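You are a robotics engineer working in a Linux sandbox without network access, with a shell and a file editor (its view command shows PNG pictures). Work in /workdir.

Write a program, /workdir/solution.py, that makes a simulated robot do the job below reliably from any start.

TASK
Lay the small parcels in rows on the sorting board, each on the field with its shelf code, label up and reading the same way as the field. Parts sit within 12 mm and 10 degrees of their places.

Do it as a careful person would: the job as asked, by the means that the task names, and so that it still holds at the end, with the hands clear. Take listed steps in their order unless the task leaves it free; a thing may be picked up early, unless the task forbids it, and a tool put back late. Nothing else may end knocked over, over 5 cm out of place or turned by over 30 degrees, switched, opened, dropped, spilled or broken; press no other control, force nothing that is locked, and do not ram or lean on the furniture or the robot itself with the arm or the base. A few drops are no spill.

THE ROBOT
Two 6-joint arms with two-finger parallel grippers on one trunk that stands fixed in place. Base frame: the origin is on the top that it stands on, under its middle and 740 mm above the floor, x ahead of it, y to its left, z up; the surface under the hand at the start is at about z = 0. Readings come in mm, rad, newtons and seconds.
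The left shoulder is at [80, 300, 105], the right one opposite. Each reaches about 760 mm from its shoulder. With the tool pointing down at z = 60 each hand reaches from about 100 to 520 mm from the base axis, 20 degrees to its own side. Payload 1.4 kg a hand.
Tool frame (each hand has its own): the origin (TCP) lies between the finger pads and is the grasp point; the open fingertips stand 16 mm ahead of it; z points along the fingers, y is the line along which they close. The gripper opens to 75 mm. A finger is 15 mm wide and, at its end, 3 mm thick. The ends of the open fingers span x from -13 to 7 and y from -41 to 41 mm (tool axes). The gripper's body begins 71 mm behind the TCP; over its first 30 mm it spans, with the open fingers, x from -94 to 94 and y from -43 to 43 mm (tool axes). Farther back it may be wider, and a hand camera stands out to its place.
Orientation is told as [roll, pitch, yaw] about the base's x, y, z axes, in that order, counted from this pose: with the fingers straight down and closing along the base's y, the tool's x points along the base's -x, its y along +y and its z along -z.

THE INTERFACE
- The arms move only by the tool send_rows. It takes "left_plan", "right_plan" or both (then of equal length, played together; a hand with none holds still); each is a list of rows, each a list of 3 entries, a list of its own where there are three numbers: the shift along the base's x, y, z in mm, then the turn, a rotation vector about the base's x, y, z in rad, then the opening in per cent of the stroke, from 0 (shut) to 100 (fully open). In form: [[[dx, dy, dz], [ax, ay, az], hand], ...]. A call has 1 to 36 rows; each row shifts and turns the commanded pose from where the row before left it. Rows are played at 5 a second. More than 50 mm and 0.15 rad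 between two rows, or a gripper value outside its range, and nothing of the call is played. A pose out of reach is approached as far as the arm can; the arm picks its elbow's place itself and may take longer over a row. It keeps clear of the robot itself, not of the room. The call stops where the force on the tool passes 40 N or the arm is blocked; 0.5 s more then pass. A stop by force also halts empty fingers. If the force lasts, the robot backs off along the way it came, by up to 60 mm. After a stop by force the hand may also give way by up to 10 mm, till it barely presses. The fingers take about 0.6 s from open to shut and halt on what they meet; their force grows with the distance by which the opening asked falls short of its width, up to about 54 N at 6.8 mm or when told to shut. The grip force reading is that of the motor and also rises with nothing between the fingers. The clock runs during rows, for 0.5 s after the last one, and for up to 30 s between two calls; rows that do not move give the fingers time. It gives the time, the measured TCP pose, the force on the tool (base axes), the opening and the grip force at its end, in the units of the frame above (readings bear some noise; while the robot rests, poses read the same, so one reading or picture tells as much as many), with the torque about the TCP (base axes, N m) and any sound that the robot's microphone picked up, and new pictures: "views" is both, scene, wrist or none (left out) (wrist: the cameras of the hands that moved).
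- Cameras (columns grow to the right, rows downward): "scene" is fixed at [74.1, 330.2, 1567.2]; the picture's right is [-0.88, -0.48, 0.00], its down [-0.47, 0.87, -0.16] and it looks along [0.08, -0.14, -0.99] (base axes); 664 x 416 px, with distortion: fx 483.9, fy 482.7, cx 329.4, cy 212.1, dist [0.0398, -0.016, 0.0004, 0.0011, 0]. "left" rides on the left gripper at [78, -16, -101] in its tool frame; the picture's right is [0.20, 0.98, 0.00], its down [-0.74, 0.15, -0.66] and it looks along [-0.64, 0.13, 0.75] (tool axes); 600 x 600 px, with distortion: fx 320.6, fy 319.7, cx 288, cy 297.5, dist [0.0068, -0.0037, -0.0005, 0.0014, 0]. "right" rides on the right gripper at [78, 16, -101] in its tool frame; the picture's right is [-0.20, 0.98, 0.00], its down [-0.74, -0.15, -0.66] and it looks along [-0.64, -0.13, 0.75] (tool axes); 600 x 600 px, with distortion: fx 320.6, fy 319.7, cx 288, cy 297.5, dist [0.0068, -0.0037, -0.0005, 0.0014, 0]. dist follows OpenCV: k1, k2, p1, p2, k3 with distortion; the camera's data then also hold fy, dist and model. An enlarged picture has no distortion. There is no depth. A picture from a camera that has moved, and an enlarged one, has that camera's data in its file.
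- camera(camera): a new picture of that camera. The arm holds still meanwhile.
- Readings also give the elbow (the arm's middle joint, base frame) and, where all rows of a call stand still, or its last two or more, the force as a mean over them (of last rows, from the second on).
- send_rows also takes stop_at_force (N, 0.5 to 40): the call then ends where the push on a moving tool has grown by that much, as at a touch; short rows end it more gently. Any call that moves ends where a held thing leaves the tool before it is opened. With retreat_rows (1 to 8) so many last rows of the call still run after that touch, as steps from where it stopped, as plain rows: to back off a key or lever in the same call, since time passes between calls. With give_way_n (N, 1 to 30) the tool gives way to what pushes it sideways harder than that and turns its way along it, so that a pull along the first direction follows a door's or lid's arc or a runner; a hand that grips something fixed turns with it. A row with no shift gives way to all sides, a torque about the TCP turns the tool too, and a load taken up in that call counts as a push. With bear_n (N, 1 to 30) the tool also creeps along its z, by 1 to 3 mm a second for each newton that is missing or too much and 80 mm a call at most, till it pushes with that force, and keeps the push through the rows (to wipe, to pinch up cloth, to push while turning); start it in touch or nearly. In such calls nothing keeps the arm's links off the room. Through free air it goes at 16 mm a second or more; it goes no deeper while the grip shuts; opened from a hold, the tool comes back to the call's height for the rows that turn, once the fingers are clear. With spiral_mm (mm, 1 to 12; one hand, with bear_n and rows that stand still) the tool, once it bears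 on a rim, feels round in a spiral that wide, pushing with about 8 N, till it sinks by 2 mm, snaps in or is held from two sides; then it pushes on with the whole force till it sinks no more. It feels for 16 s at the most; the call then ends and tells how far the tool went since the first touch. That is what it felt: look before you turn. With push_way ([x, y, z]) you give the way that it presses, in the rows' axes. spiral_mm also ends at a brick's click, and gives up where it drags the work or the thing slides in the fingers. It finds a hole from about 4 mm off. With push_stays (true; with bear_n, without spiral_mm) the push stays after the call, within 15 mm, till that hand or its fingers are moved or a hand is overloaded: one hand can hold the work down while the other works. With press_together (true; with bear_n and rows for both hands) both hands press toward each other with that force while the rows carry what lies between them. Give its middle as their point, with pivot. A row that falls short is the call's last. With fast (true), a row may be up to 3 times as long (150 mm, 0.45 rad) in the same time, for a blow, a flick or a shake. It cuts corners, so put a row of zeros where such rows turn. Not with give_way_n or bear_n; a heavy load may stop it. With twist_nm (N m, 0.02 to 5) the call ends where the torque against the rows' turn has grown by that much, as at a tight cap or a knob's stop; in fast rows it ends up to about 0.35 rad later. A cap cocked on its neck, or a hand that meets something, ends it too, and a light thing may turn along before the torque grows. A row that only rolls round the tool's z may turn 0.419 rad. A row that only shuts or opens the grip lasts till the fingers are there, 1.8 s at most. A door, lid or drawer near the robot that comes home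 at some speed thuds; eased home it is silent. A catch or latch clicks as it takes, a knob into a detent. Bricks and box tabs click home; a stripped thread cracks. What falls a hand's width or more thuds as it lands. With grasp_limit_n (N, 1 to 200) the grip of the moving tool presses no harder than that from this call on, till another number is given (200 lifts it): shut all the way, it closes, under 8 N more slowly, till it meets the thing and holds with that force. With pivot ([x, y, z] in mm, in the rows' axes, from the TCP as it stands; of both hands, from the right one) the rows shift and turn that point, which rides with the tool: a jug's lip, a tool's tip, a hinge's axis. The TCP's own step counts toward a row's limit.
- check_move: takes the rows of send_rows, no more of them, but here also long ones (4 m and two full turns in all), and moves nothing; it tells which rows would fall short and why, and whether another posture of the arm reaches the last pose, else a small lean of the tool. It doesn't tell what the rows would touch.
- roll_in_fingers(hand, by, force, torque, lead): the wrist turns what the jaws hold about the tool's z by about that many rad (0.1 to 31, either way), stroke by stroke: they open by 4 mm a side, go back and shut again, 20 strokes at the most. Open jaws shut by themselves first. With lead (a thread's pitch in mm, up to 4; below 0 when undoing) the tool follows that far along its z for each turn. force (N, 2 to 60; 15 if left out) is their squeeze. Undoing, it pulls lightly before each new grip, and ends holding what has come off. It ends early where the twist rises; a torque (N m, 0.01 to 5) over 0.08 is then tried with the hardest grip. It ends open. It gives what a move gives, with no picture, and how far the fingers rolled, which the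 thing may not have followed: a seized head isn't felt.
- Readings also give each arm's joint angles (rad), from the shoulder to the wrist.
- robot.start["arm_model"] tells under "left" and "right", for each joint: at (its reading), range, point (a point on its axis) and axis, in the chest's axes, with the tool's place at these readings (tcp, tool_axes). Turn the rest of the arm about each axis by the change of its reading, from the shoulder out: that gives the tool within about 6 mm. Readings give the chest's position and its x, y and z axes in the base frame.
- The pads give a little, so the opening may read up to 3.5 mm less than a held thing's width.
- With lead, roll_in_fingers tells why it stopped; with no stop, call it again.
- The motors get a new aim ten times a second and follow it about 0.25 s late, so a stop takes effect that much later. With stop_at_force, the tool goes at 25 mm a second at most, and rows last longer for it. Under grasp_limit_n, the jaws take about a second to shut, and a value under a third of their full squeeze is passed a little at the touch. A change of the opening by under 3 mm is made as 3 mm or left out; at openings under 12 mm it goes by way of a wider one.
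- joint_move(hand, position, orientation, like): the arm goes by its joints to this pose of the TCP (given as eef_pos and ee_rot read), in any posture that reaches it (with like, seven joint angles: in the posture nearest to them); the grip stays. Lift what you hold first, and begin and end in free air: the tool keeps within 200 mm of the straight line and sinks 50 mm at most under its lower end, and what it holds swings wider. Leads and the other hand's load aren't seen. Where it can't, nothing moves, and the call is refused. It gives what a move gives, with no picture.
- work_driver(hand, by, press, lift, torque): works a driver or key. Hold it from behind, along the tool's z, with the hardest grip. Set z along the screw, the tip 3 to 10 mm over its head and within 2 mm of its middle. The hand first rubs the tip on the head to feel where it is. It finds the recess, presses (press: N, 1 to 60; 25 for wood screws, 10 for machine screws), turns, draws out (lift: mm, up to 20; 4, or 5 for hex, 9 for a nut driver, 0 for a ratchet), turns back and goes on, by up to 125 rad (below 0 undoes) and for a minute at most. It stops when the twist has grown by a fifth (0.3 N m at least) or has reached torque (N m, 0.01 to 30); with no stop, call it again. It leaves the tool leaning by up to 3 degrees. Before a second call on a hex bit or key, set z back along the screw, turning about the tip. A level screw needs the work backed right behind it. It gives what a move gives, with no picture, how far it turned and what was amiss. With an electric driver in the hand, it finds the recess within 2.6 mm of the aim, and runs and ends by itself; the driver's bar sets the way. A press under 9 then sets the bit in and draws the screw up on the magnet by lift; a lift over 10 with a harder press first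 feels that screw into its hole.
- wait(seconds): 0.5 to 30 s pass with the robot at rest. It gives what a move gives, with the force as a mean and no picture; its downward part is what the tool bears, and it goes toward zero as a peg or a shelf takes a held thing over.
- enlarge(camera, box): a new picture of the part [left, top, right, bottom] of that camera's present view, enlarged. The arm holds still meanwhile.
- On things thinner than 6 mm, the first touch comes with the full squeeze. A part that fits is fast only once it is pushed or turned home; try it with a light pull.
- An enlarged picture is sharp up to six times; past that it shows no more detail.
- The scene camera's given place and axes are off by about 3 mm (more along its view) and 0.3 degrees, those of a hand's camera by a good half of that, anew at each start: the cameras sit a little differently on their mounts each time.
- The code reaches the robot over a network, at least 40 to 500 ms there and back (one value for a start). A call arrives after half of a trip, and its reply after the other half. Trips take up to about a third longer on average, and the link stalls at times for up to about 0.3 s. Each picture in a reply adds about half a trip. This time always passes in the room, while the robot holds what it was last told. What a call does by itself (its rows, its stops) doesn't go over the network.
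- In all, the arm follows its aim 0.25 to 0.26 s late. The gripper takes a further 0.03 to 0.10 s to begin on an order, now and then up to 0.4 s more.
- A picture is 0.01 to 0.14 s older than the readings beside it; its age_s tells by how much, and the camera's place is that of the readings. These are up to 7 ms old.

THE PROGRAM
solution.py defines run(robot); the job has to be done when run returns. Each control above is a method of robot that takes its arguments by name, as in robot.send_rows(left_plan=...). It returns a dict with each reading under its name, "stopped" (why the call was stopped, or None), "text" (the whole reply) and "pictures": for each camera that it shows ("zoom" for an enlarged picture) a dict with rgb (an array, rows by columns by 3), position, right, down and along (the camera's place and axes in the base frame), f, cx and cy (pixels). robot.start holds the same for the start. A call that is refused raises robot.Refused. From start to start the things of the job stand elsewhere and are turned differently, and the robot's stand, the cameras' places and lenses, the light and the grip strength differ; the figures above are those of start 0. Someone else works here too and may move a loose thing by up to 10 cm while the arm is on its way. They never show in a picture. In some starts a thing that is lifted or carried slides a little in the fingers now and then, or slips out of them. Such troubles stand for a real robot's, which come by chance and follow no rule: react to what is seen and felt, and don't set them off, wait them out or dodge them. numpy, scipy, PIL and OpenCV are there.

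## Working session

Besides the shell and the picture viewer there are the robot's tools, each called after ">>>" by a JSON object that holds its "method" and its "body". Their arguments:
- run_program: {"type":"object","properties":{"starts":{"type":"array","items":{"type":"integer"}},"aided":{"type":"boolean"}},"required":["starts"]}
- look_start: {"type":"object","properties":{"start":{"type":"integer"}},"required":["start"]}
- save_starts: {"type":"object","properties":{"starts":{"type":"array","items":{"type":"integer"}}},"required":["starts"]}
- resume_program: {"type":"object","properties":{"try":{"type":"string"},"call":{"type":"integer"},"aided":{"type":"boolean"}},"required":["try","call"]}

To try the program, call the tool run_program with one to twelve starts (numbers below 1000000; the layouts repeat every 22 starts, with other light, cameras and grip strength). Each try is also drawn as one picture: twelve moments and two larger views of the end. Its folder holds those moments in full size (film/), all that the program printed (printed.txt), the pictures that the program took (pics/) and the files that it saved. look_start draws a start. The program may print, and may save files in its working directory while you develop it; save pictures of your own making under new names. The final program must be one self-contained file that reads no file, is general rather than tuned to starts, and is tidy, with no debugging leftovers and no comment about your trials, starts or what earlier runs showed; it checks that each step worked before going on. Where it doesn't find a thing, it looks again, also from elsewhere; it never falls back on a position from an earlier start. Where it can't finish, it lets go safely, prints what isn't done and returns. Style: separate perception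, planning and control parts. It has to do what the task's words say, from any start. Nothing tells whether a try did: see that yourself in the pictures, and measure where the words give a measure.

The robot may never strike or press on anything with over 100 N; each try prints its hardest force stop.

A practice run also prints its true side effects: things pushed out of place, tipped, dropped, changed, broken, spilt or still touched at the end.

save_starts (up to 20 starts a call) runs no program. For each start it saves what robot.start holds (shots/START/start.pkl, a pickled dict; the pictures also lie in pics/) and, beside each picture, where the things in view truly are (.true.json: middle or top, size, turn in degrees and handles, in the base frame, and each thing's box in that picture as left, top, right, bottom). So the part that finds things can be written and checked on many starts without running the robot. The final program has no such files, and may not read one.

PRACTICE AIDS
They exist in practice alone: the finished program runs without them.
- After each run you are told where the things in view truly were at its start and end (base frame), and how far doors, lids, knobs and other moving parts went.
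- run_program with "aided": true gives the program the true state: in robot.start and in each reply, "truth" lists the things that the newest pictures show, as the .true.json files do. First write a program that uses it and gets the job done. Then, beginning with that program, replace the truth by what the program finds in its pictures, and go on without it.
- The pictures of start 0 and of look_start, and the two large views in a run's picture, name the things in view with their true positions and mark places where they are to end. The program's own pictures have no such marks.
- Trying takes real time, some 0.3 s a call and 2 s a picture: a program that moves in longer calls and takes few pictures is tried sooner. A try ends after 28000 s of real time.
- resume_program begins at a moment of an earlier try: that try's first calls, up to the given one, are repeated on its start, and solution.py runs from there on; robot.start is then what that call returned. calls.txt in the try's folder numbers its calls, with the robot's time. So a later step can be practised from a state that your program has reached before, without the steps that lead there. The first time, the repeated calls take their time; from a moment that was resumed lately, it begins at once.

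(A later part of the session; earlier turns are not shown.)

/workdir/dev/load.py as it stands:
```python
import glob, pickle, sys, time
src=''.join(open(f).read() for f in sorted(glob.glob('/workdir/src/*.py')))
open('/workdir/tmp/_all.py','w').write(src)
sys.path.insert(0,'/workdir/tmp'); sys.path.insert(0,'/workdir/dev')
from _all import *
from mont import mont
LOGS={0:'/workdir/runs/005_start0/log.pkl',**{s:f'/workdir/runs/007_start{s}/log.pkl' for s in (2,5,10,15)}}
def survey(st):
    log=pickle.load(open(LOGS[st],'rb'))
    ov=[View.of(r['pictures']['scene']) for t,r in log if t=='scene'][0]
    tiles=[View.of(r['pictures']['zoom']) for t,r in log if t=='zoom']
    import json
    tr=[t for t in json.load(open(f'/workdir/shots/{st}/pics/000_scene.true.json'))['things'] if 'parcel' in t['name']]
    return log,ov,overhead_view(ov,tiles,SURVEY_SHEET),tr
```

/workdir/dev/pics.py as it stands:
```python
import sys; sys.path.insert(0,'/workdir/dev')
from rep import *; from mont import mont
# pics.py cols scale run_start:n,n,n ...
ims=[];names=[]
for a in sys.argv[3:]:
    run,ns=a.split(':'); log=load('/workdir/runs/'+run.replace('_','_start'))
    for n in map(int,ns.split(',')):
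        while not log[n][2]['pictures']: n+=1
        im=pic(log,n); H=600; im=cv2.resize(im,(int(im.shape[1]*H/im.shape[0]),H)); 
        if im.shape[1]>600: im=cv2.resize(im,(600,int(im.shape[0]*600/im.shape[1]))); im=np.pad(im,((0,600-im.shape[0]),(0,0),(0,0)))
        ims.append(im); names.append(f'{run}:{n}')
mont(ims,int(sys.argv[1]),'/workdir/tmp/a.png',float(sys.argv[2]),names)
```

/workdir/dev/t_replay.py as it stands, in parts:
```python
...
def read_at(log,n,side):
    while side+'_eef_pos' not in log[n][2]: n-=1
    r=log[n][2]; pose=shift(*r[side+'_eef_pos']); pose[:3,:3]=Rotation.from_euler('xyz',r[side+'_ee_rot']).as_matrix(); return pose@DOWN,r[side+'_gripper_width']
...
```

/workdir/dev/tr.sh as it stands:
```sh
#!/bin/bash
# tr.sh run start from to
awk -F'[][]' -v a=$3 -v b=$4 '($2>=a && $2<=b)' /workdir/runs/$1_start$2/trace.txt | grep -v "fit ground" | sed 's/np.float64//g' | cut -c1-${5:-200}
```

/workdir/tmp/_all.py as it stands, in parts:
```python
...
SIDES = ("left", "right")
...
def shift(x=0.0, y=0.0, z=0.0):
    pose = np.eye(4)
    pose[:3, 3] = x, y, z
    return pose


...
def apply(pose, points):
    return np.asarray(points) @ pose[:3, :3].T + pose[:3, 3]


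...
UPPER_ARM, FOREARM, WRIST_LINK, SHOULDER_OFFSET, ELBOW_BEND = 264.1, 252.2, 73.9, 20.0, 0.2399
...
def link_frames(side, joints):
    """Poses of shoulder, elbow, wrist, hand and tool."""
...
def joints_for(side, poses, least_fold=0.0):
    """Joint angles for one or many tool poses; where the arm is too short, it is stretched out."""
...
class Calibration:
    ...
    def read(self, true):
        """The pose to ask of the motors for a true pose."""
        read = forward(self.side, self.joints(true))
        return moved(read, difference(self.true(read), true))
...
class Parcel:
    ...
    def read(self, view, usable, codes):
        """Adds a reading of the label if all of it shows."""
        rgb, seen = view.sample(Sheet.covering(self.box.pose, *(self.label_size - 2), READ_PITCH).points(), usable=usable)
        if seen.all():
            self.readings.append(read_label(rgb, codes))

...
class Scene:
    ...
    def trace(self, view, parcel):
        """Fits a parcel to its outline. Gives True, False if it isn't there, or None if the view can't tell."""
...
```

View /workdir/tmp/a.png

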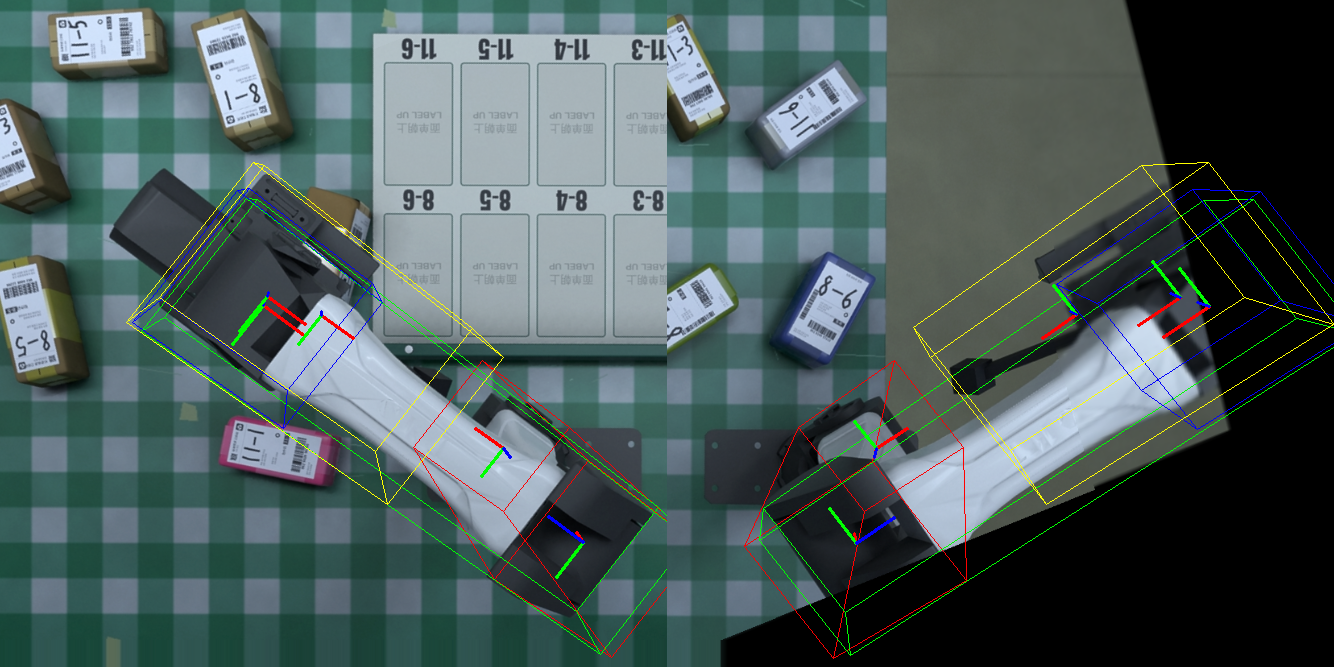

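```bash
cd /workdir; cat > tmp/wm.py <<'E'
import sys,glob; sys.path.insert(0,'/workdir/dev')
from t_replay import *
import itertools
for d in sorted(glob.glob('/workdir/runs/01[3-6]_start*')):
    try: log=lo(d)
    except Exception as e: continue
    best=(1e9,)
    for n,(name,kw,r) in enumerate(log):
        if name!='send_rows': continue
        for s in SIDES:
            if s+'_plan' in kw:
                q=joints_for(s,read_at(log,n,s)[0]); fr=link_frames(s,q)
                w=fr[2]@shift(z=WRIST_LINK)
                pts=np.array(list(itertools.product((-110,0),(-30,30),(-30,30))),float)
                h=apply(w,pts)[:,2].min()
                if h<best[0]: best=(round(h),n,s,q.round(2).tolist())
    print(d[-12:],best)
E
python3 tmp/wm.py
```

```text
014_start105 (70, 49, 'right', [-0.08, 0.35, 2.15, 0.83, 1.06, 0.23])
014_start127 (72, 51, 'right', [-0.09, 0.35, 2.14, 0.83, 1.05, 0.23])
014_start149 (73, 51, 'right', [-0.08, 0.35, 2.15, 0.78, 1.05, 0.18])
/014_start23 (91, 51, 'right', [-0.01, 0.27, 2.25, 0.59, 1.07, -0.01])
/014_start24 (76, 48, 'right', [-0.24, 0.3, 2.21, 0.77, 1.05, 0.14])
/014_start27 (96, 29, 'left', [-0.17, 0.13, 2.42, 0.31, -1.06, 0.35])
/014_start28 (103, 48, 'right', [0.99, 0.41, 2.27, -0.6, 0.53, -1.35])
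/014_start39 (100, 46, 'right', [-0.2, -0.06, 2.75, -0.32, 0.8, -0.9])
015_start105 (75, 73, 'right', [-0.08, 0.45, 1.99, 0.86, 1.06, 0.21])
015_start149 (71, 52, 'right', [-0.06, 0.37, 2.14, 0.78, 1.06, 0.18])
015_start171 (70, 48, 'right', [-0.1, 0.38, 2.11, 0.85, 1.06, 0.24])
015_start193 (53, 49, 'right', [-0.17, 0.63, 1.73, 1.11, 1.03, 0.4])
015_start215 (47, 50, 'right', [-0.21, 0.54, 1.89, 1.09, 1.03, 0.46])
/015_start47 (93, 49, 'right', [0.55, 0.64, 1.79, -0.0, 0.84, -0.89])
/016_start44 (101, 27, 'left', [-0.46, 0.17, 2.46, -0.15, -0.87, 0.75])
/016_start45 (86, 70, 'right', [-0.03, 0.41, 2.06, 0.69, 1.07, 0.03])
/016_start46 (78, 47, 'right', [-0.23, 0.29, 2.22, 0.76, 1.05, 0.13])
/016_start48 (53, 48, 'right', [-0.2, 0.64, 1.7, 1.17, 1.05, 0.33])
/016_start49 (80, 151, 'left', [-0.14, 0.22, 2.41, 0.19, -1.17, 0.37])
/016_start50 (76, 48, 'right', [-0.12, 0.51, 1.89, 0.88, 1.08, 0.17])
/016_start51 (48, 49, 'right', [-0.22, 0.46, 2.01, 1.08, 1.02, 0.43])
/016_start52 (102, 27, 'left', [-0.4, 0.14, 2.45, -0.03, -0.96, 0.74])
/016_start53 (92, 27, 'left', [-0.43, 0.31, 2.23, 0.25, -1.01, 0.49])
/016_start54 (59, 42, 'right', [-0.17, 0.61, 1.75, 1.09, 1.03, 0.35])
/016_start55 (49, 51, 'right', [-0.19, 0.45, 2.01, 1.13, 1.11, 0.5])
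/016_start56 (100, 30, 'left', [-0.16, 0.13, 2.41, 0.3, -1.07, 0.31])
```

```bash
cd /workdir; ls runs/016_start49/ runs/016_start49/film | head -40; python3 - <<'E'
import cv2,glob,numpy as np
fs=sorted(glob.glob('/workdir/runs/016_start49/film/*'))
ims=[cv2.imread(f) for f in fs]
print([i.shape for i in ims if i is not None])
ims=[i for i in ims if i is not None][1:7]
h=min(i.shape[0] for i in ims)
cv2.imwrite('/workdir/tmp/a.png',np.vstack([np.hstack(ims[k:k+2]) for k in (0,2,4)]))
E
```

```text
runs/016_start49/:
calls.txt
film
film.png
pics
printed.txt
replies.pkl
solution.py
trace.txt

runs/016_start49/film:
00_0s.png
01_119s.png
02_289s.png
03_667s.png
04_980s.png
05_1375s.png
06_1572s.png
07_1728s.png
08_1894s.png
09_2068s.png
10_2223s.png
11_2391s.png
[(400, 640, 3), (400, 640, 3), (400, 640, 3), (400, 640, 3), (400, 640, 3), (400, 640, 3), (400, 640, 3), (400, 640, 3), (400, 640, 3), (400, 640, 3), (400, 640, 3), (400, 640, 3)]
```

View /workdir/tmp/a.png

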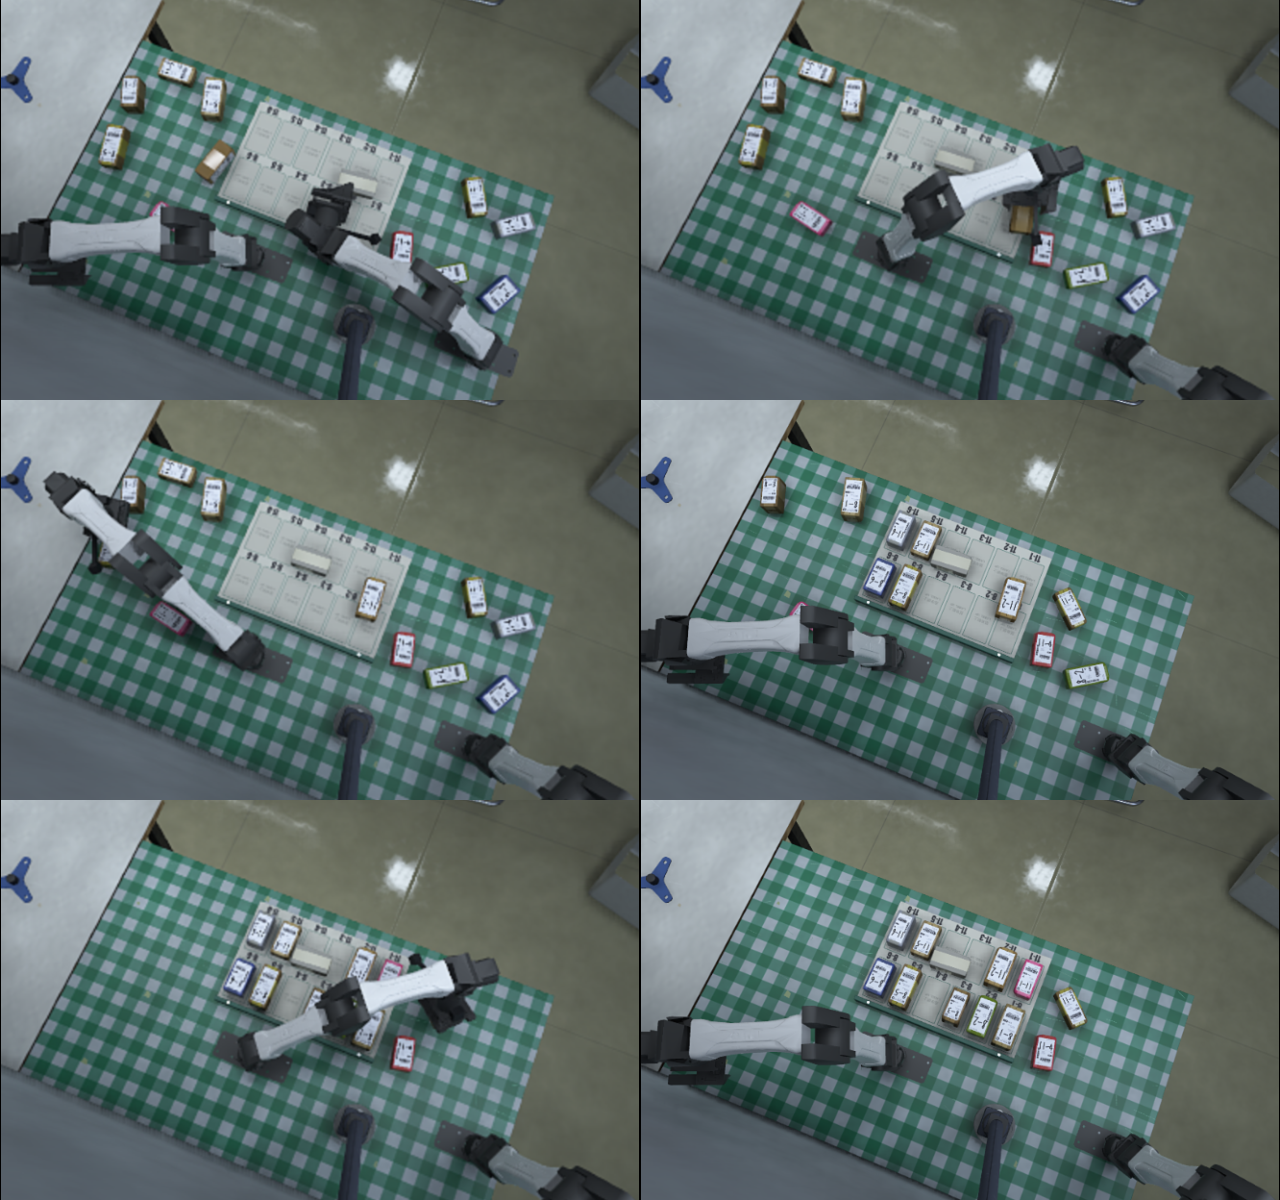

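```bash
cd /workdir; dev/tr.sh 016 49 103 108 200 | grep -v "^\[103\]     [0-9]"; echo; dev/tr.sh 016 49 508 513 200| grep -v "^\[508\]     [0-9]"; echo; dev/tr.sh 016 49 555 584 200 | grep -v "rows"; python3 dev/pics.py 2 0.8 016_49:105,108,557,560; cat src/30_labels.py
```

```text
[103] survey 12
[103]     None (259.3,627.1,50.4 y107.9 t0.0) [48.4 98.9 50.4]   suspected true 8-5 [189.0, 748.0, 23.0] y103.0 t0
[103]     None (74.4,533.4,50.2 y167.6 t0.0) [49.2 94.8 50.2]   suspected true 11-1 [72.0, 531.0, 17.0] y-11.0 t0
[103]     None (265.3,492.3,50.1 y68.5 t0.0) [49.3 91.1 50.1]   suspected true 11-2 [250.0, 485.0, 27.0] y-146.0 t90
[103] INSPECT None (74.4,533.4,50.2 y167.6 t0.0) sideways 
[104]    rows r 14 t=173.7 F [2.1, 1.8, -1.5] w 74.6 0.1  
[105]    rows l 16 t=177.6 F [0.9, -0.4, 1.3] w 74.9 0.1  
[105]    -> (152.5,516.2,115.0 y0.0 t0.0) err [ 1.1 -1.3  1.6] [ 0.3 -0.1 -0.4]
[106]    located l (154.7,514.0,116.0 y88.2 t1.2) miss [ 1.1 -0.9 -0.6] [-1.3 -0.7 -0.1]
[106]      outline [ 6.2  2.5 -2.4] [0.  0.  0.8] [45.4 95.3 47.8] support [0.64 0.92]
[106]   print share 0.1180952380952381
[106]   examine None -> ('(80.6,535.9,47.8 y168.4 t0.0)', [45.4, 95.3, 47.8], False) true 11-1 [72.0, 531.0, 17.0] y-11.0 t0
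[106]   print share 0.0
[106] MOVE None clear left clear from (80.6,535.9,47.8 y168.4 t0.0) to (345.0,-35.0,47.8 y90.0 t0.0) grasp (0.0,0.0,-13.0 y0.0 t0.0) cost 5.1 real 324
[107]    rows l 17 t=182.8 F [0.8, -1.9, -1.2] w 74.9 0.1  
[107]    -> (80.6,535.9,114.0 y0.0 t0.0) err [ 0.3 -1.  -2.5] [-0.1  0.3  0.6]
[108]    located l (82.7,533.4,109.3 y-44.8 t0.1) miss [ 1.7 -1.5 -2.1] [ 0.1 -0.3 -0. ]
[108]   examine None -> ('(77.2,529.4,47.8 y-11.2 t0.0)', [42.5, 91.2, 47.8], [(25, '11-1'), (23, '11-4')]) true 11-1 [72.0, 531.0, 17.0] y-11.0 t0
[108] INSPECT None (265.3,492.3,50.1 y68.5 t0.0) sideways 

[508] survey 11
[508]     None (74.4,533.3,49.4 y167.4 t0.0) [49.1 94.6 49.4]   suspected true 11-1 [72.0, 531.0, 17.0] y-11.0 t0
[508] INSPECT None (74.4,533.3,49.4 y167.4 t0.0) sideways 
[509]    rows r 14 t=1002.2 F [1.3, 2.0, -1.9] w 74.6 0.0  
[510]    rows l 16 t=1006.1 F [0.4, 0.0, 0.8] w 74.6 0.0  
[510]    -> (152.5,515.9,115.0 y0.0 t0.0) err [-0.3 -2.2  0.7] [ 0.3  0.2 -0.5]
[511]    located l (151.5,513.1,116.2 y1.1 t0.5) miss [-0.6 -0.5  0.5] [-0.8 -0.1 -0.1]
[511]      outline [ 6.2  1.6 -2.4] [0. 0. 2.] [45.  94.3 47. ] support [0.66 0.92]
[511]   print share 0.09419152276295134
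[511]   examine None -> ('(80.6,534.9,47.0 y169.4 t0.0)', [45.0, 94.3, 47.0], False) true 11-1 [72.0, 531.0, 17.0] y-11.0 t0
[511]   print share 0.0
[511] MOVE None clear left clear from (80.6,534.9,47.0 y169.4 t0.0) to (275.0,-140.0,47.0 y45.0 t0.0) grasp (0.0,0.0,-13.0 y-90.0 t20.0) cost 7.1 real 1340
[512]    rows l 17 t=1011.3 F [1.5, 0.4, 0.6] w 74.6 0.0  
[512]    -> (80.6,534.9,115.4 y79.4 t20.0) err [ 0.3 -0.2 -1. ] [-0.4  0.4  0.6]
[513]    located l (81.6,534.3,113.2 y81.8 t19.5) miss [ 0.7 -0.4 -1.3] [-0. -0.  0.]
[513]   examine None -> ('(76.8,525.9,47.0 y-11.4 t0.0)', [42.2, 90.0, 47.0], [(24, '11-1'), (23, '11-4')]) true 11-1 [72.0, 531.0, 17.0] y-11.0 t0
[513] MOVE 8-3 place left rest from (346.5,778.6,42.0 y-68.2 t0.0) to (275.0,175.0,47.0 y-45.0 t0.0) grasp (-0.0,-15.0,-13.0 y90.0 t30.0) cost 13.6 real 1346

[555]    located l (378.2,128.9,115.0 y58.2 t0.9) miss [ 0.6  0.4 -0.2] [0.  0.  0.1]
[555]      fit label ag 0.96 area 1.00 [-1.3 -0.3 -0.6] [-0.4  0.3 -0.4]
[555]   examine 11-2 -> ('(377.2,130.6,49.7 y89.1 t0.0)', [54.0, 109.7, 44.7], [(43, '11-2'), (35, '11-1')]) true 11-2 [375.0, 125.0, 28.0] y89.0 t0
[555] MOVE 11-1 place left rest from (76.8,525.9,47.0 y-11.4 t0.0) to (240.0,105.0,52.0 y135.0 t0.0) grasp (0.0,0.0,-13.0 y0.0 t0.0) cost 10.0 real 1432
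[556]    -> (76.8,525.9,117.1 y0.0 t0.0) err [1.7 0.2 0.7] [-0.  -0.3  0. ]
[557]    located l (79.1,525.6,115.8 y-101.3 t0.6) miss [ 0.7 -0.5 -1.9] [-0.1 -0.3 -0. ]
[557]      fit label ag 0.97 area 1.00 [-0.2  1.7  3.4] [-0.1  0.2  0. ]
[557]   examine 11-1 -> ('(76.6,527.7,50.4 y-11.3 t0.0)', [42.2, 90.0, 47.0], [(24, '11-1'), (22, '11-4')]) true 11-1 [72.0, 531.0, 17.0] y-11.0 t0
[558]    -> (76.6,527.7,77.4 y0.0 t0.0) err [ 0.5 -0.7  2.4] [ 0.5 -0.1  0.1]
[559]      fit label ag 0.95 area 1.00 [-0.3  0.2 -3.3] [-0.1 -0.1  0.1]
[559]    sight (76.4,527.9,47.1 y-11.3 t0.0) true 11-1 [72.0, 531.0, 17.0] y-11.0 t0
[560]    -> (76.4,527.9,34.1 y0.0 t0.0) err [-0.2  0.6  0. ] [ 0.1  0.  -0.2]
[561]      fit label ag 0.94 area 1.00 [-0.1  1.4 -5.4] [ 0.8 -0.   0.3]
[561]    sight (76.2,529.3,41.8 y-11.0 t0.0) true 11-1 [72.0, 531.0, 17.0] y-11.0 t0
[562]   held (-1.2,0.0,-9.4 y-90.0 t0.4) [48. 90. 47.] rest to (240.0,105.0,52.0 y135.0 t0.0)
[564]    -> (240.9,105.9,118.7 y-135.0 t0.4) err [-0.9  1.7 -1.5] [-0.   0.1  0.6]
[565]    located l (240.6,107.9,116.6 y-94.5 t0.2) miss [ 0.7  0.3 -0.6] [-0.4  0.3  0.2]
[565]      fit label ag 0.87 area 0.92 [0.3 0.4 1.4] [-0.1  0.3  0.2]
[566]    -> (240.7,105.5,80.7 y-155.3 t0.7) err [-0.1 -1.4  0.6] [-0.3 -0.1 -0.5]
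[567]    -> (240.7,105.5,40.7 y-155.3 t0.7) err [ 0.1 -0.5  0.1] [-0.  -0.3 -0.2]
[569]    -> (240.8,105.6,117.3 y-143.2 t0.8) err [-0.  -0.  -3.6] [ 0.6  0.4 -0.1]
[570]    located l (240.1,105.1,113.4 y-53.9 t1.1) miss [-0.7 -0.5 -0.3] [ 0.   0.1 -0.2]
[570]      fit label ag 0.88 area 1.00 [-1.7  0.4  3.2] [ 0.3 -0.9  0.9]
[570]   examine 11-1 -> ('(238.4,105.0,55.4 y135.6 t0.0)', [48.0, 90.0, 50.4], [(25, '11-1'), (23, '11-4')]) true 11-1 [230.0, 92.0, 22.0] y136.0 t0
[570] MOVE 11-1 place left place from (238.4,105.0,55.4 y135.6 t0.0) to (378.2,57.8,55.4 y89.8 t0.0) grasp (0.0,0.0,-13.0 y0.0 t0.0) cost 4.4 real 1470
[571]    -> (238.4,105.0,117.1 y0.0 t0.0) err [ 0.7 -1.4  3.2] [ 0.5  0.5 -0.2]
[572]    located l (239.0,103.2,120.0 y-177.2 t1.2) miss [-0.  -0.4 -0.3] [ 0.6  0.  -0.2]
[572]      fit label ag 0.21 area 1.00 [-0.3  5.5  2. ] [-5.2  1.4 -4.7]
[572]      fit label ag 0.94 area 1.00 [ 5.3 -4.8 -0.1] [-0.8  0.4  0. ]
[572]   examine 11-1 -> ('(229.9,91.5,55.3 y135.7 t0.0)', [48.0, 90.0, 50.3], [(25, '11-1'), (23, '11-4')]) true 11-1 [230.0, 92.0, 22.0] y136.0 t0
[573]    -> (229.9,91.5,82.3 y0.0 t0.0) err [0.5 1.3 1.7] [-0.2 -0.4  0.4]
[574]      fit label ag 0.94 area 1.00 [-1.7 -2.3 -3.3] [-0.6  0.1 -0.4]
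[574]    sight (228.2,89.2,52.0 y135.3 t0.0) true 11-1 [230.0, 92.0, 22.0] y136.0 t0
[575]    -> (228.2,89.2,39.0 y0.0 t0.0) err [-0.6  0.8  1.2] [ 0.1 -0.   0.3]
[576]      fit label ag 0.92 area 1.00 [ 0.5  0.1 -4.3] [ 0.  -0.1  0.3]
[576]    sight (228.7,89.3,47.6 y135.6 t0.0) true 11-1 [230.0, 92.0, 22.0] y136.0 t0
[577]   held (-0.6,0.0,-9.1 y90.0 t0.3) [48.  90.  42.6] place to (378.2,57.8,55.3 y89.8 t0.0)
[578]    -> (377.6,57.8,116.3 y-85.9 t1.8) err [-0.5 -2.3 -0.8] [-0.1 -0.2  0.1]
[579]    located l (376.5,55.3,116.1 y-69.1 t2.0) miss [-0.6 -0.3  0.6] [ 0.1 -0.1 -0.1]
[579]      fit label ag 0.88 area 0.93 [ 0.1 -0.2 -0. ] [-0.1 -0.  -0.4]
[580]    -> (377.5,57.9,85.7 y-41.4 t0.3) err [ 0.4  0.3 -1.1] [ 0.1  0.  -0.2]
[581]    -> (377.5,57.9,45.7 y-41.4 t0.3) err [-0.2  0.2  2.8] [ 0. -0. -0.]
[583]    -> (376.9,58.1,117.2 y-74.3 t1.8) err [ 1.1 -0.  -5.4] [0.4 0.6 0.1]
[584]    located l (377.6,58.5,110.9 y-71.1 t1.1) miss [-0.4  0.4 -0.9] [-0.  -0.1 -0.1]
[584]      fit label ag 0.93 area 1.00 [-0.1  2.7 -0.2] [-0.4  0.5 -0.3]
[584]   examine 11-1 -> ('(377.9,60.7,55.2 y89.5 t0.0)', [48.0, 90.0, 50.2], [(25, '11-1'), (23, '11-4')]) true 11-1 [385.0, 57.0, 22.0] y90.0 t0
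[584] MOVE 8-1 place left place from (414.8,569.6,42.0 y106.8 t0.0) to (238.3,58.0,47.0 y89.8 t0.0) grasp (0.0,0.0,-13.0 y-90.0 t10.0) cost 4.3 real 1496
# ======================================================================================
# Perception: labels
# ======================================================================================

LABEL_SHARE = 0.8


def paperness(rgb):
    """Log brightness that is high only for white."""
    return log_colour(rgb.min(-1))


def likeness(off):
    """From 1 down to 0 for a growing difference in log colour."""
    return np.exp(-(np.abs(off).max(-1) + np.ptp(off, axis=-1)) ** 2 / 0.4 ** 2)


def paper_edge(view, frame, length, paper):
    """Offset, slope and clearness of the paper's edge that runs roughly along the frame's x, unless it is hidden."""
    sheet = Sheet.covering(frame @ shift(y=-3), length, 18, 0.25)
    rgb, seen = view.sample(sheet.points())
    if seen.mean() < 0.8:
        return 0.0, 0.0, np.inf
    white = likeness(cv2.GaussianBlur(log_colour(rgb), (0, 0), 3, sigmaY=1.0) - paper(sheet.points()))
    columns, rows = np.arange(0, sheet.shape[1], 3), np.arange(sheet.shape[0])
    slopes = np.linspace(-0.06, 0.06, 25)
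    where = np.round(rows[:, None] - slopes[:, None, None] * (columns - columns.mean())).astype(int)
    profiles = np.average(white[np.clip(where, 0, rows[-1]), columns], -1, 1 + 4 * np.linspace(-1, 1, len(columns)) ** 4)
    rises = blur(np.gradient(profiles, axis=1), 1.0) / sheet.pitch
    best = rises.max(1).argmax()
    outermost = np.argmax(profiles[best] > 0.78 * profiles[best].max())
    first = max(outermost - 6, 0)
    row = first + rises[best, first:outermost + 3].argmax()
    return sheet.local((0, row))[1] - 3, slopes[best], rises[best, row]


def paper_colour(view, pose, size):
    """A function that gives the colour which a label's blank paper has at points, shadows included."""
    def terms(points):
        x, y = np.moveaxis(np.clip(apply(inverse(pose), points)[..., :2] / size, -0.6, 0.6), -1, 0)
        return np.stack([np.ones_like(x), x, y, y * y], -1)

    points = Sheet.covering(pose, *(size - 4), 1.0).points()
    colour = log_colour(view.sample(points)[0])
    blank = cv2.morphologyEx(colour.mean(-1), cv2.MORPH_BLACKHAT, disc(6)) < 0.08
    design, colour, trust = terms(points[blank]), colour[blank], np.ones((blank.sum(), 1))
    for _ in range(4):
        weights = np.linalg.lstsq(design * trust, colour * trust, rcond=None)[0]
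        trust = 1 / (1 + (np.abs(colour - design @ weights).max(1, keepdims=True) / 0.05) ** 2)
    return lambda where: terms(where) @ weights


def corner_clearness(view, pose, size, paper):
    """How clearly the blank margins stop at a label's less clear end. They run past bar codes, and tape leaves them out."""
    ends, ways, sides, steps = np.meshgrid((-1, 1), (-1, 1), (-1, 1), np.arange(1.5, 5.1, 0.5), indexing="ij")
    points = apply(pose, np.stack([sides * (size[0] / 2 - 1.2), ends * (size[1] / 2 + ways * steps), 0 * steps], -1)).reshape(8, -1, 3)
    rgb, seen = view.sample(points)
    white = likeness((log_colour(rgb) - paper(points)).mean(1)).reshape(2, 2, 2)
    shown = seen.reshape(2, 2, 2, -1).all((1, 3))
    return min(drops[usable].mean() if usable.any() else 1.0 for drops, usable in zip(white[:, 0] - white[:, 1], shown))


def sharpen_label(view, pose, size):
    """Fits a rough label rectangle to the paper's edges. Returns its pose and size, and how clear its edges and corners are."""
    paper = paper_colour(view, pose, size)
    for _ in range(2):
        halves, lengths = np.tile(size[::-1], 2) / 2, np.tile(size, 2) - 4
        offsets, slopes, strengths = np.transpose([
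            paper_edge(view, pose @ turn("z", k * np.pi / 2) @ shift(y=halves[k]), lengths[k], paper) for k in range(4)])
        top, left, bottom, right = halves + offsets
        pose = pose @ level((right - left) / 2, (top - bottom) / 2, 0, np.average(slopes, weights=lengths ** 2))
        size = np.maximum([left + right, top + bottom], 12.0)
    return pose, size, min(strengths.min(), 0.5), corner_clearness(view, pose, size, paper)


def bright_rectangles(sheet, image, seen):
    """Label-sized shapes that stand out at some threshold: how well each fills its rectangle, and that rectangle."""
    closed = cv2.morphologyEx(image * seen, cv2.MORPH_CLOSE, disc(1))
    for threshold in np.arange(*np.percentile(image[seen], (40, 99.9)), 0.035):
        bright = morph(closed > threshold, cv2.MORPH_OPEN, 1).astype(np.uint8)
        for contour in cv2.findContours(bright, cv2.RETR_CCOMP, cv2.CHAIN_APPROX_SIMPLE)[0]:
            area = cv2.contourArea(contour) * sheet.pitch ** 2
            if 1300 < area < 6500:
                pose, size = sheet.frame_of(cv2.minAreaRect(contour))
                if 28 < size[0] < 58 and 56 < size[1] < 112 and area > 0.75 * size.prod():
                    yield area / size.prod(), pose, size


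def find_labels(view, sheet, hints=()):
    """Poses and sizes of the white, printed rectangles in the sheet's plane; which end is up is open."""
    rgb, seen = view.sample(sheet.points().astype(np.float32))
    if not seen.any():
        return []
    rgb = blur(rgb, 0.6)
    paper, colour = paperness(rgb), log_colour(blur(rgb, 0.7))
    inked = (cv2.morphologyEx(paper, cv2.MORPH_BLACKHAT, disc(3 / sheet.pitch)) > 0.35).astype(np.float32)
    cool = colour[..., 2] - colour[..., 0]
    cool_paper = paper + 2.5 * np.minimum(cool, np.median(cool[seen & (paper >= np.percentile(paper[seen], 99))]) + 0.15)
    rough = [found for image in (paper, cool_paper) for found in bright_rectangles(sheet, image, seen)]
    tried, sharp, labels = [], [], []
    for pose, size in [found[1:] for found in sorted(rough, key=lambda found: -found[0])] + list(hints):
        if all(gap(pose, other)[0] + np.abs(size - extent).max() > 6 for other, extent in tried):
            tried.append((pose, size))
            if 0.035 < sheet.sample(inked, Sheet.covering(pose, *(size - 5), 1.0).points()).mean() < 0.4:
                sharp.append(sharpen_label(view, pose, size))
    for pose, size, edges, corners in sorted(sharp, key=lambda found: -found[2] - found[3]):
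        if edges > 0.04 and corners > 0.15 and 1.55 < size[1] / size[0] < 2.6 and all(gap(pose, other)[0] > 25 for other, _ in labels):
            labels.append((pose, size))
    return [(pose, size) for pose, size in labels if view.sample(Sheet.covering(pose, *(size + (5, 16)), 1.5).points())[1].mean() > 0.97]


def label_pattern(view, pose, size):
    return Pattern(*view.sample(Sheet.covering(pose, *(size + 4), 0.75).points(), view.shade), 0.75)


def label_scores(view, pose, size, codes):
    """Turns the label's pose upright by what reads best, and gives the scores of the codes."""
    readings = []
    for upright in (pose, pose @ turn("z", np.pi)):
        rgb, _ = view.sample(Sheet.covering(upright, *(size - 1), READ_PITCH).points())
        readings.append((upright, read_label(rgb, codes)))
    return max(readings, key=lambda reading: max(reading[1].values()))


def print_share(view, usable, frame, size):
    """The share of a face that is dark print on white ground, or None if too little of it shows."""
    rgb, seen = view.sample(Sheet.covering(frame, *size, 0.5).points(), usable=usable)
    if seen.mean() < 0.35:
        return None
    rgb = blur(rgb, 0.8)
    white = np.ptp(log_colour(cv2.morphologyEx(rgb, cv2.MORPH_CLOSE, disc(7))), axis=-1) < 0.45
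    return float((white & (cv2.morphologyEx(log_colour(rgb.mean(-1)), cv2.MORPH_BLACKHAT, disc(7)) > 0.3))[seen].mean())
```

View /workdir/tmp/a.png

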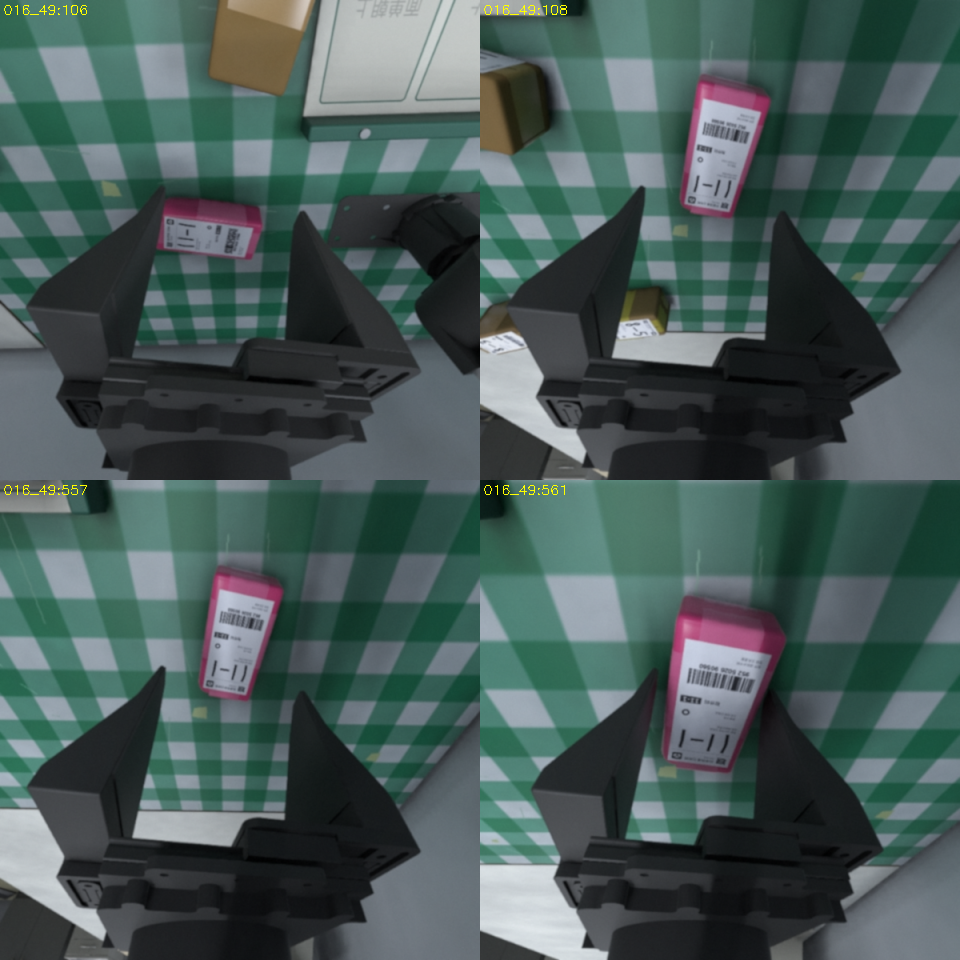

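```bash
cd /workdir; ls dev; cat dev/ed.py; cat dev/build.sh; cat > tmp/os.py <<'E'
import re,glob,numpy as np
for d in sorted(glob.glob('/workdir/runs/01[3-6]_start*')):
    L=open(d+'/trace.txt').read().split('\n')
    offs=[]
    for l in L:
        m=re.match(r"\[\d+\]\s+\d+-\d \(([-\d.]+),([-\d.]+),.*true \S+ \[([-\d.]+), ([-\d.]+)",l)
        if m and len(offs)<9: offs.append([float(m[1])-float(m[3]),float(m[2])-float(m[4])])
    off=np.median(offs,0)
    out=[]
    for i,l in enumerate(L):
        m=re.match(r"\[(\d+)\]\s+examine None -> \('\(([-\d.]+),([-\d.]+),([-\d.]+) y([-\d.]+).*?\[(.*?)\], False\) true (\S+) \[([-\d.]+), ([-\d.]+), ([-\d.]+)\] y\S+ t(\d+)",l)
        if m:
            e=np.array([float(m[2])-float(m[8]),float(m[3])-float(m[9])])-off
            y=np.radians(float(m[5])); loc=np.array([[np.cos(y),np.sin(y)],[-np.sin(y),np.cos(y)]])@e
            out.append(f"{m[1]}:{m[7]}({loc[0]:.0f},{loc[1]:.0f})")
    print(d[-12:],' '.join(out))
E
python3 tmp/os.py
```

```text
build.sh
debug.py
ed.py
exp1.py
exp2.py
exp3.py
grab_views.py
kin0.py
load.py
mk_cals.py
mk_cand.py
mk_ds.py
mk_raw.py
mont.py
ohv.py
pics.py
plot.py
rep.py
t_all_labels.py
t_board.py
t_board2.py
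t_box.py
t_cal.py
t_crops.py
t_find.py
t_guard.py
t_guard2.py
t_guard3.py
t_guard4.py
t_guard5.py
t_guard6.py
t_lab.py
t_loc.py
t_plan.py
t_plan2.py
t_replay.py
t_rows.py
t_show.py
t_stress.py
t_tips.py
t_x.py
tr.sh
v0.py
def sub(path, old, new, count=1):
    path='/workdir/src/'+path.replace('.py','')+'.py'
    s=open(path).read(); assert old in s,(path,old[:70]); open(path,'w').write(s.replace(old,new,count))
def between(path, a, b, new):
    path='/workdir/src/'+path.replace('.py','')+'.py'
    s=open(path).read(); i=s.index(a); j=s.index(b,i) if b else len(s); open(path,'w').write(s[:i]+new+s[j:])
#!/bin/bash
cd /workdir
if [ "$1" = final ]; then cat src/*.py > solution.py; else cat src/*.py dev/debug.py > solution.py; fi
python3 -c "import ast;ast.parse(open('solution.py').read())" && wc -l solution.pyTraceback (most recent call last):
  File "/workdir/tmp/os.py", line 3, in <module>
    L=open(d+'/trace.txt').read().split('\n')
      ~~~~^^^^^^^^^^^^^^^^
FileNotFoundError: [Errno 2] No such file or directory: '/workdir/runs/013_start17/trace.txt'
```

```bash
cd /workdir; sed -i "s#glob.glob('/workdir/runs/01\[3-6\]_start\*')#[f[:-10] for f in glob.glob('/workdir/runs/0*_start*/trace.txt')]#" tmp/os.py; python3 tmp/os.py 2>&1 | cut -c1-260; df -h /workdir | tail -1; du -sh runs
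```

```text
numpy/_core/fromnumeric.py:3860: RuntimeWarning: Mean of empty slice.
  return _methods._mean(a, axis=axis, dtype=dtype,
numpy/_core/_methods.py:144: RuntimeWarning: invalid value encountered in scalar divide
  ret = ret.dtype.type(ret / rcount)
s/008_start0 13:11-2(2,-0) 14:11-2(-0,3) 29:8-4(1,-1) 30:8-4(-0,-2) 43:8-4(3,0) 44:8-4(11,4) 45:8-4(-5,-7) 53:8-4(0,-0) 86:11-5(1,-2) 87:11-5(-1,-1)
s/009_start1 14:11-2(2,5) 16:11-2(-1,3) 33:8-4(-0,2) 35:8-4(-0,-1)
/009_start10 13:11-2(-0,-1) 15:11-2(-2,1) 30:8-4(1,2) 32:8-4(1,-0)
/009_start11 89:8-4(-2,-2) 91:8-4(1,-3)
/009_start12 14:11-2(4,1) 16:11-2(-2,1) 30:8-4(-2,-2) 34:8-4(-1,-1)
/009_start15 12:11-2(6,-3) 14:11-2(1,-0) 26:11-2(-2,-1) 28:11-2(-8,-1) 30:11-2(2,-1) 42:11-2(-0,-3) 44:11-2(-10,-4) 46:11-2(2,4) 58:11-2(0,-0) 60:11-2(-3,-2) 62:11-2(-0,1) 88:8-4(-1,1) 90:8-4(-1,-1) 114:8-4(0,1) 116:8-4(-1,-1) 140:11-2(-2,-3) 142:11-2(0,3) 157
s/009_start2 14:11-2(-1,2) 16:11-2(1,-1) 31:8-4(1,-2) 33:8-4(-0,-2) 53:8-4(-2,-0) 55:8-4(-0,-1)
/009_start22 14:11-2(4,2) 16:11-2(-1,1) 30:8-4(-6,-0) 33:8-4(-3,-2) 45:8-4(1,11) 194:8-5(-0,4) 196:8-5(2,3) 210:8-5(1,8) 212:8-5(10,-7) 214:8-5(-1,-5) 233:8-5(-3,-1) 235:8-5(-2,-0)
s/009_start5 14:11-2(2,2) 16:11-2(0,-1) 30:8-4(-5,-11) 33:8-4(-1,-5)
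/011_start13 16:11-2(-3,-0) 18:11-2(2,1) 35:8-4(-2,0) 37:8-4(-1,-0)
/011_start14 16:11-2(0,0) 18:11-2(1,0) 30:11-2(0,-3) 37:8-4(0,1) 39:8-4(-0,1) 51:8-4(-2,-0)
/011_start16 16:11-2(7,2) 18:11-2(-5,-3) 38:11-2(4,1) 40:11-2(-5,-1) 60:11-2(5,2) 62:11-2(-5,-2) 80:8-4(-2,3) 82:8-4(-1,-0)
/011_start17 16:11-2(-1,-1) 22:11-2(0,-1) 37:8-4(-1,-2) 39:8-4(1,-4)
/011_start18 16:11-2(2,0) 18:11-2(-2,4) 30:11-2(-3,-1) 32:11-2(-1,-2) 49:8-4(-2,0) 51:8-4(-0,-1)
/011_start19 12:11-2(2,-1) 14:11-2(0,3) 28:8-4(-3,-2) 34:8-4(-2,-2) 47:8-4(2,9)
s/011_start3 
s/011_start4 16:11-1(6,3) 25:11-2(4,2) 27:11-2(-1,-6) 43:8-4(-0,-0) 45:8-4(1,-2)
s/011_start6 16:11-2(-1,0) 18:11-2(2,-0) 35:8-4(-3,-1) 37:8-4(-1,-1)
s/011_start7 16:11-2(-2,0) 18:11-2(3,1) 37:11-2(-1,-1) 39:11-2(2,1) 56:8-4(-1,-1) 58:8-4(1,-2)
s/011_start8 
s/011_start9 16:11-2(1,0) 18:11-2(-0,0) 32:8-4(-2,-0) 39:8-4(-1,-2) 51:8-4(1,11)
/012_start25 19:11-2(3,0) 21:11-2(-2,-1) 35:8-4(-1,-0) 40:8-4(-1,4) 42:8-4(-1,1) 54:8-4(2,9)
/012_start26 21:11-2(0,2) 26:11-2(1,-1) 42:8-4(-1,1) 44:8-4(0,-1)
/012_start30 20:11-2(1,2) 22:11-2(0,0) 36:8-4(1,1) 42:8-4(1,-3) 54:8-4(-3,10)
/012_start35 18:11-2(2,2) 20:11-2(0,0) 37:8-4(-3,1) 39:8-4(-1,-1)
/012_start39 16:11-2(-2,-5) 18:11-2(1,5) 35:8-4(-1,1) 37:8-4(-0,-1)
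/012_start41 18:11-2(2,1) 20:11-2(-0,1) 34:8-4(-3,-3) 39:8-4(-1,-3) 51:8-4(3,13)
/012_start61 21:11-2(-1,-4) 23:11-2(-2,4) 40:8-4(-2,-0) 42:8-4(-1,-3)
/012_start83 18:11-2(1,1) 20:11-2(-2,-1) 37:8-4(-1,0) 39:8-4(-0,-2)
014_start105 17:11-2(-2,-3) 23:11-2(1,3) 38:8-4(-2,0) 40:8-4(0,-1)
014_start127 18:11-2(-1,-2) 25:11-2(0,1) 40:8-4(-2,1) 42:8-4(-1,-1)
014_start149 19:11-2(0,-3) 25:11-2(1,3) 40:8-4(-1,-0) 42:8-4(1,-1) 352:8-3(1,1) 357:8-3(1,-1)
/014_start23 19:11-2(1,-1) 21:11-2(-2,2) 33:11-2(-2,-1) 40:8-4(-2,1) 42:8-4(-1,-2)
/014_start24 18:11-2(-1,2) 20:11-2(1,-1) 37:8-4(-1,-2) 39:8-4(-1,-1)
/014_start27 17:11-2(1,2) 19:11-2(2,-1) 34:8-4(-4,-11) 40:8-4(-0,-7)
/014_start28 17:11-2(-0,1) 19:11-2(1,-1) 36:8-4(-2,-1) 38:8-4(-1,-2)
/014_start39 16:11-2(-2,-5) 18:11-2(2,5) 35:8-4(-1,1) 37:8-4(0,-1)
015_start105 17:11-2(-2,-3) 23:11-2(2,4) 38:8-4(-1,0) 40:8-4(-0,-1) 62:8-4(-1,1) 64:8-4(-0,-2)
015_start149 19:11-2(0,-3) 25:11-2(1,3) 40:8-4(-2,-0) 42:8-4(0,-2)
015_start171 16:11-2(-2,-2) 22:11-2(2,2) 37:8-4(-1,0) 39:8-4(-0,-1)
015_start193 16:11-2(-1,-4) 18:11-2(-0,4) 37:8-4(-2,1) 39:8-4(-1,-1)
015_start215 18:11-2(2,-0) 20:11-2(-2,-0) 37:8-4(-1,-0) 39:8-4(-0,0) 41:8-4(-0,-1)
/015_start47 18:11-2(5,-0) 20:11-2(-2,1) 34:8-4(-2,-1) 40:8-4(0,-1) 52:8-4(1,9)
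/016_start44 16:11-2(2,1) 18:11-2(0,2) 32:8-4(-1,0) 37:8-4(1,-1) 50:8-4(1,5)
/016_start45 18:11-2(-2,-0) 20:11-2(-1,1) 37:8-4(-3,5) 39:8-4(-2,1) 59:8-4(-2,4) 61:8-4(-1,1)
/016_start46 16:11-2(-0,1) 18:11-2(-0,-1) 35:8-4(1,-1) 37:8-4(-1,-1)
/016_start48 18:11-2(2,-0) 20:11-2(-0,-1) 37:8-4(-1,0) 39:8-4(-0,-1)
/016_start49 58:8-4(-6,-20) 63:8-4(2,13) 106:11-1(-8,0) 110:11-2(1,-5) 112:11-2(1,2) 125:11-2(-1,1) 127:11-2(-1,1) 140:11-2(-1,-0) 142:11-2(1,-1) 154:11-2(42,-9) 156:11-2(47,-6) 168:11-2(112,69) 170:11-2(113,68) 212:11-1(-7,2) 336:11-1(-8,2) 511:11-1(-8,1)
/016_start50 18:11-2(-0,-2) 20:11-2(-1,2) 37:8-4(-3,1) 39:8-4(-2,-1)
/016_start51 19:11-2(-3,-0) 21:11-2(2,-2) 38:8-4(-3,1) 40:8-4(1,-1)
/016_start52 16:11-2(1,-2) 18:11-2(-0,3) 32:8-4(1,0) 38:8-4(0,-5) 51:8-4(-1,10)
/016_start53 16:11-2(3,0) 18:11-2(-2,0) 32:8-4(-3,-0) 39:8-4(-1,-2) 51:8-4(3,12)
/016_start54 12:11-2(0,-1) 14:11-2(1,1) 31:8-4(0,-0) 33:8-4(1,0)
/016_start55 20:11-2(1,2) 22:11-2(-1,0) 39:8-4(-2,-1) 41:8-4(1,-2) 54:8-4(-0,6)
/016_start56 19:11-2(-1,1) 21:11-2(2,-1) 35:8-4(-2,-3) 41:8-4(-1,-1)
/dev/vda        252G   11G   71G  14% /
7.5G	runs
```

```bash
cd /workdir; dev/tr.sh 016 52 49 55 200 | grep -v rows; python3 dev/pics.py 3 0.75 016_52:51,53 016_53:51 016_44:50 016_55:54 016_49:58
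```

```text
[49]    -> (379.3,60.3,141.3 y-178.5 t61.0) err [-1.2 -1.4 -2.6] [-0.2  0.3  0.2]
[49] INSPECT None (379.0,106.5,41.0 y90.2 t0.0) top 
[50]    -> (379.0,106.5,123.8 y-54.0 t14.0) err [-0.2  0.7  4.9] [0.2 0.6 0.2]
[51]    located r (376.2,104.5,126.8 y-48.8 t13.6) miss [-2.7 -2.7 -1.9] [-0.2  0.2 -0.1]
[51]      outline [-16.4  -5.7  -0.5] [ 0.   0.  -1.1] [ 51.9 102.7  35.5] support [0.61 0.9 ]
[51]   print share 0.11146803726309026
[51]   examine None -> ('(362.6,100.8,40.5 y89.1 t0.0)', [51.9, 102.7, 35.5], False) true 8-4 [370.0, 105.0, 23.0] y92.0 t0
[51] MOVE None clear right clear from (362.6,100.8,40.5 y89.1 t0.0) to (380.0,-175.0,35.5 y180.0 t0.0) grasp (0.0,0.0,-10.5 y-90.0 t20.0) cost 7.1 real 196
[52]    -> (362.6,100.8,119.9 y28.3 t25.5) err [-0.6  0.1 -4. ] [-0.3  0.8  1.1]
[53]    located r (360.6,99.6,115.6 y29.0 t24.4) miss [-1.4 -1.3 -0.3] [-0.1  0.2  0.3]
[53]   examine None -> ('(374.2,100.8,40.5 y91.7 t0.0)', [55.7, 102.9, 35.5], [(48, '8-4'), (38, '8-1')]) true 8-4 [370.0, 105.0, 23.0] y92.0 t0
[53] MOVE 8-4 place left place from (374.2,100.8,40.5 y91.7 t0.0) to (240.0,161.9,40.5 y89.9 t0.0) grasp (0.0,0.0,-10.5 y0.0 t0.0) cost 4.5 real 203
[54]    -> (360.6,99.7,119.6 y29.0 t24.4) err [-0.1  0.7  1.8] [ 0.3 -0.2 -0. ]
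```

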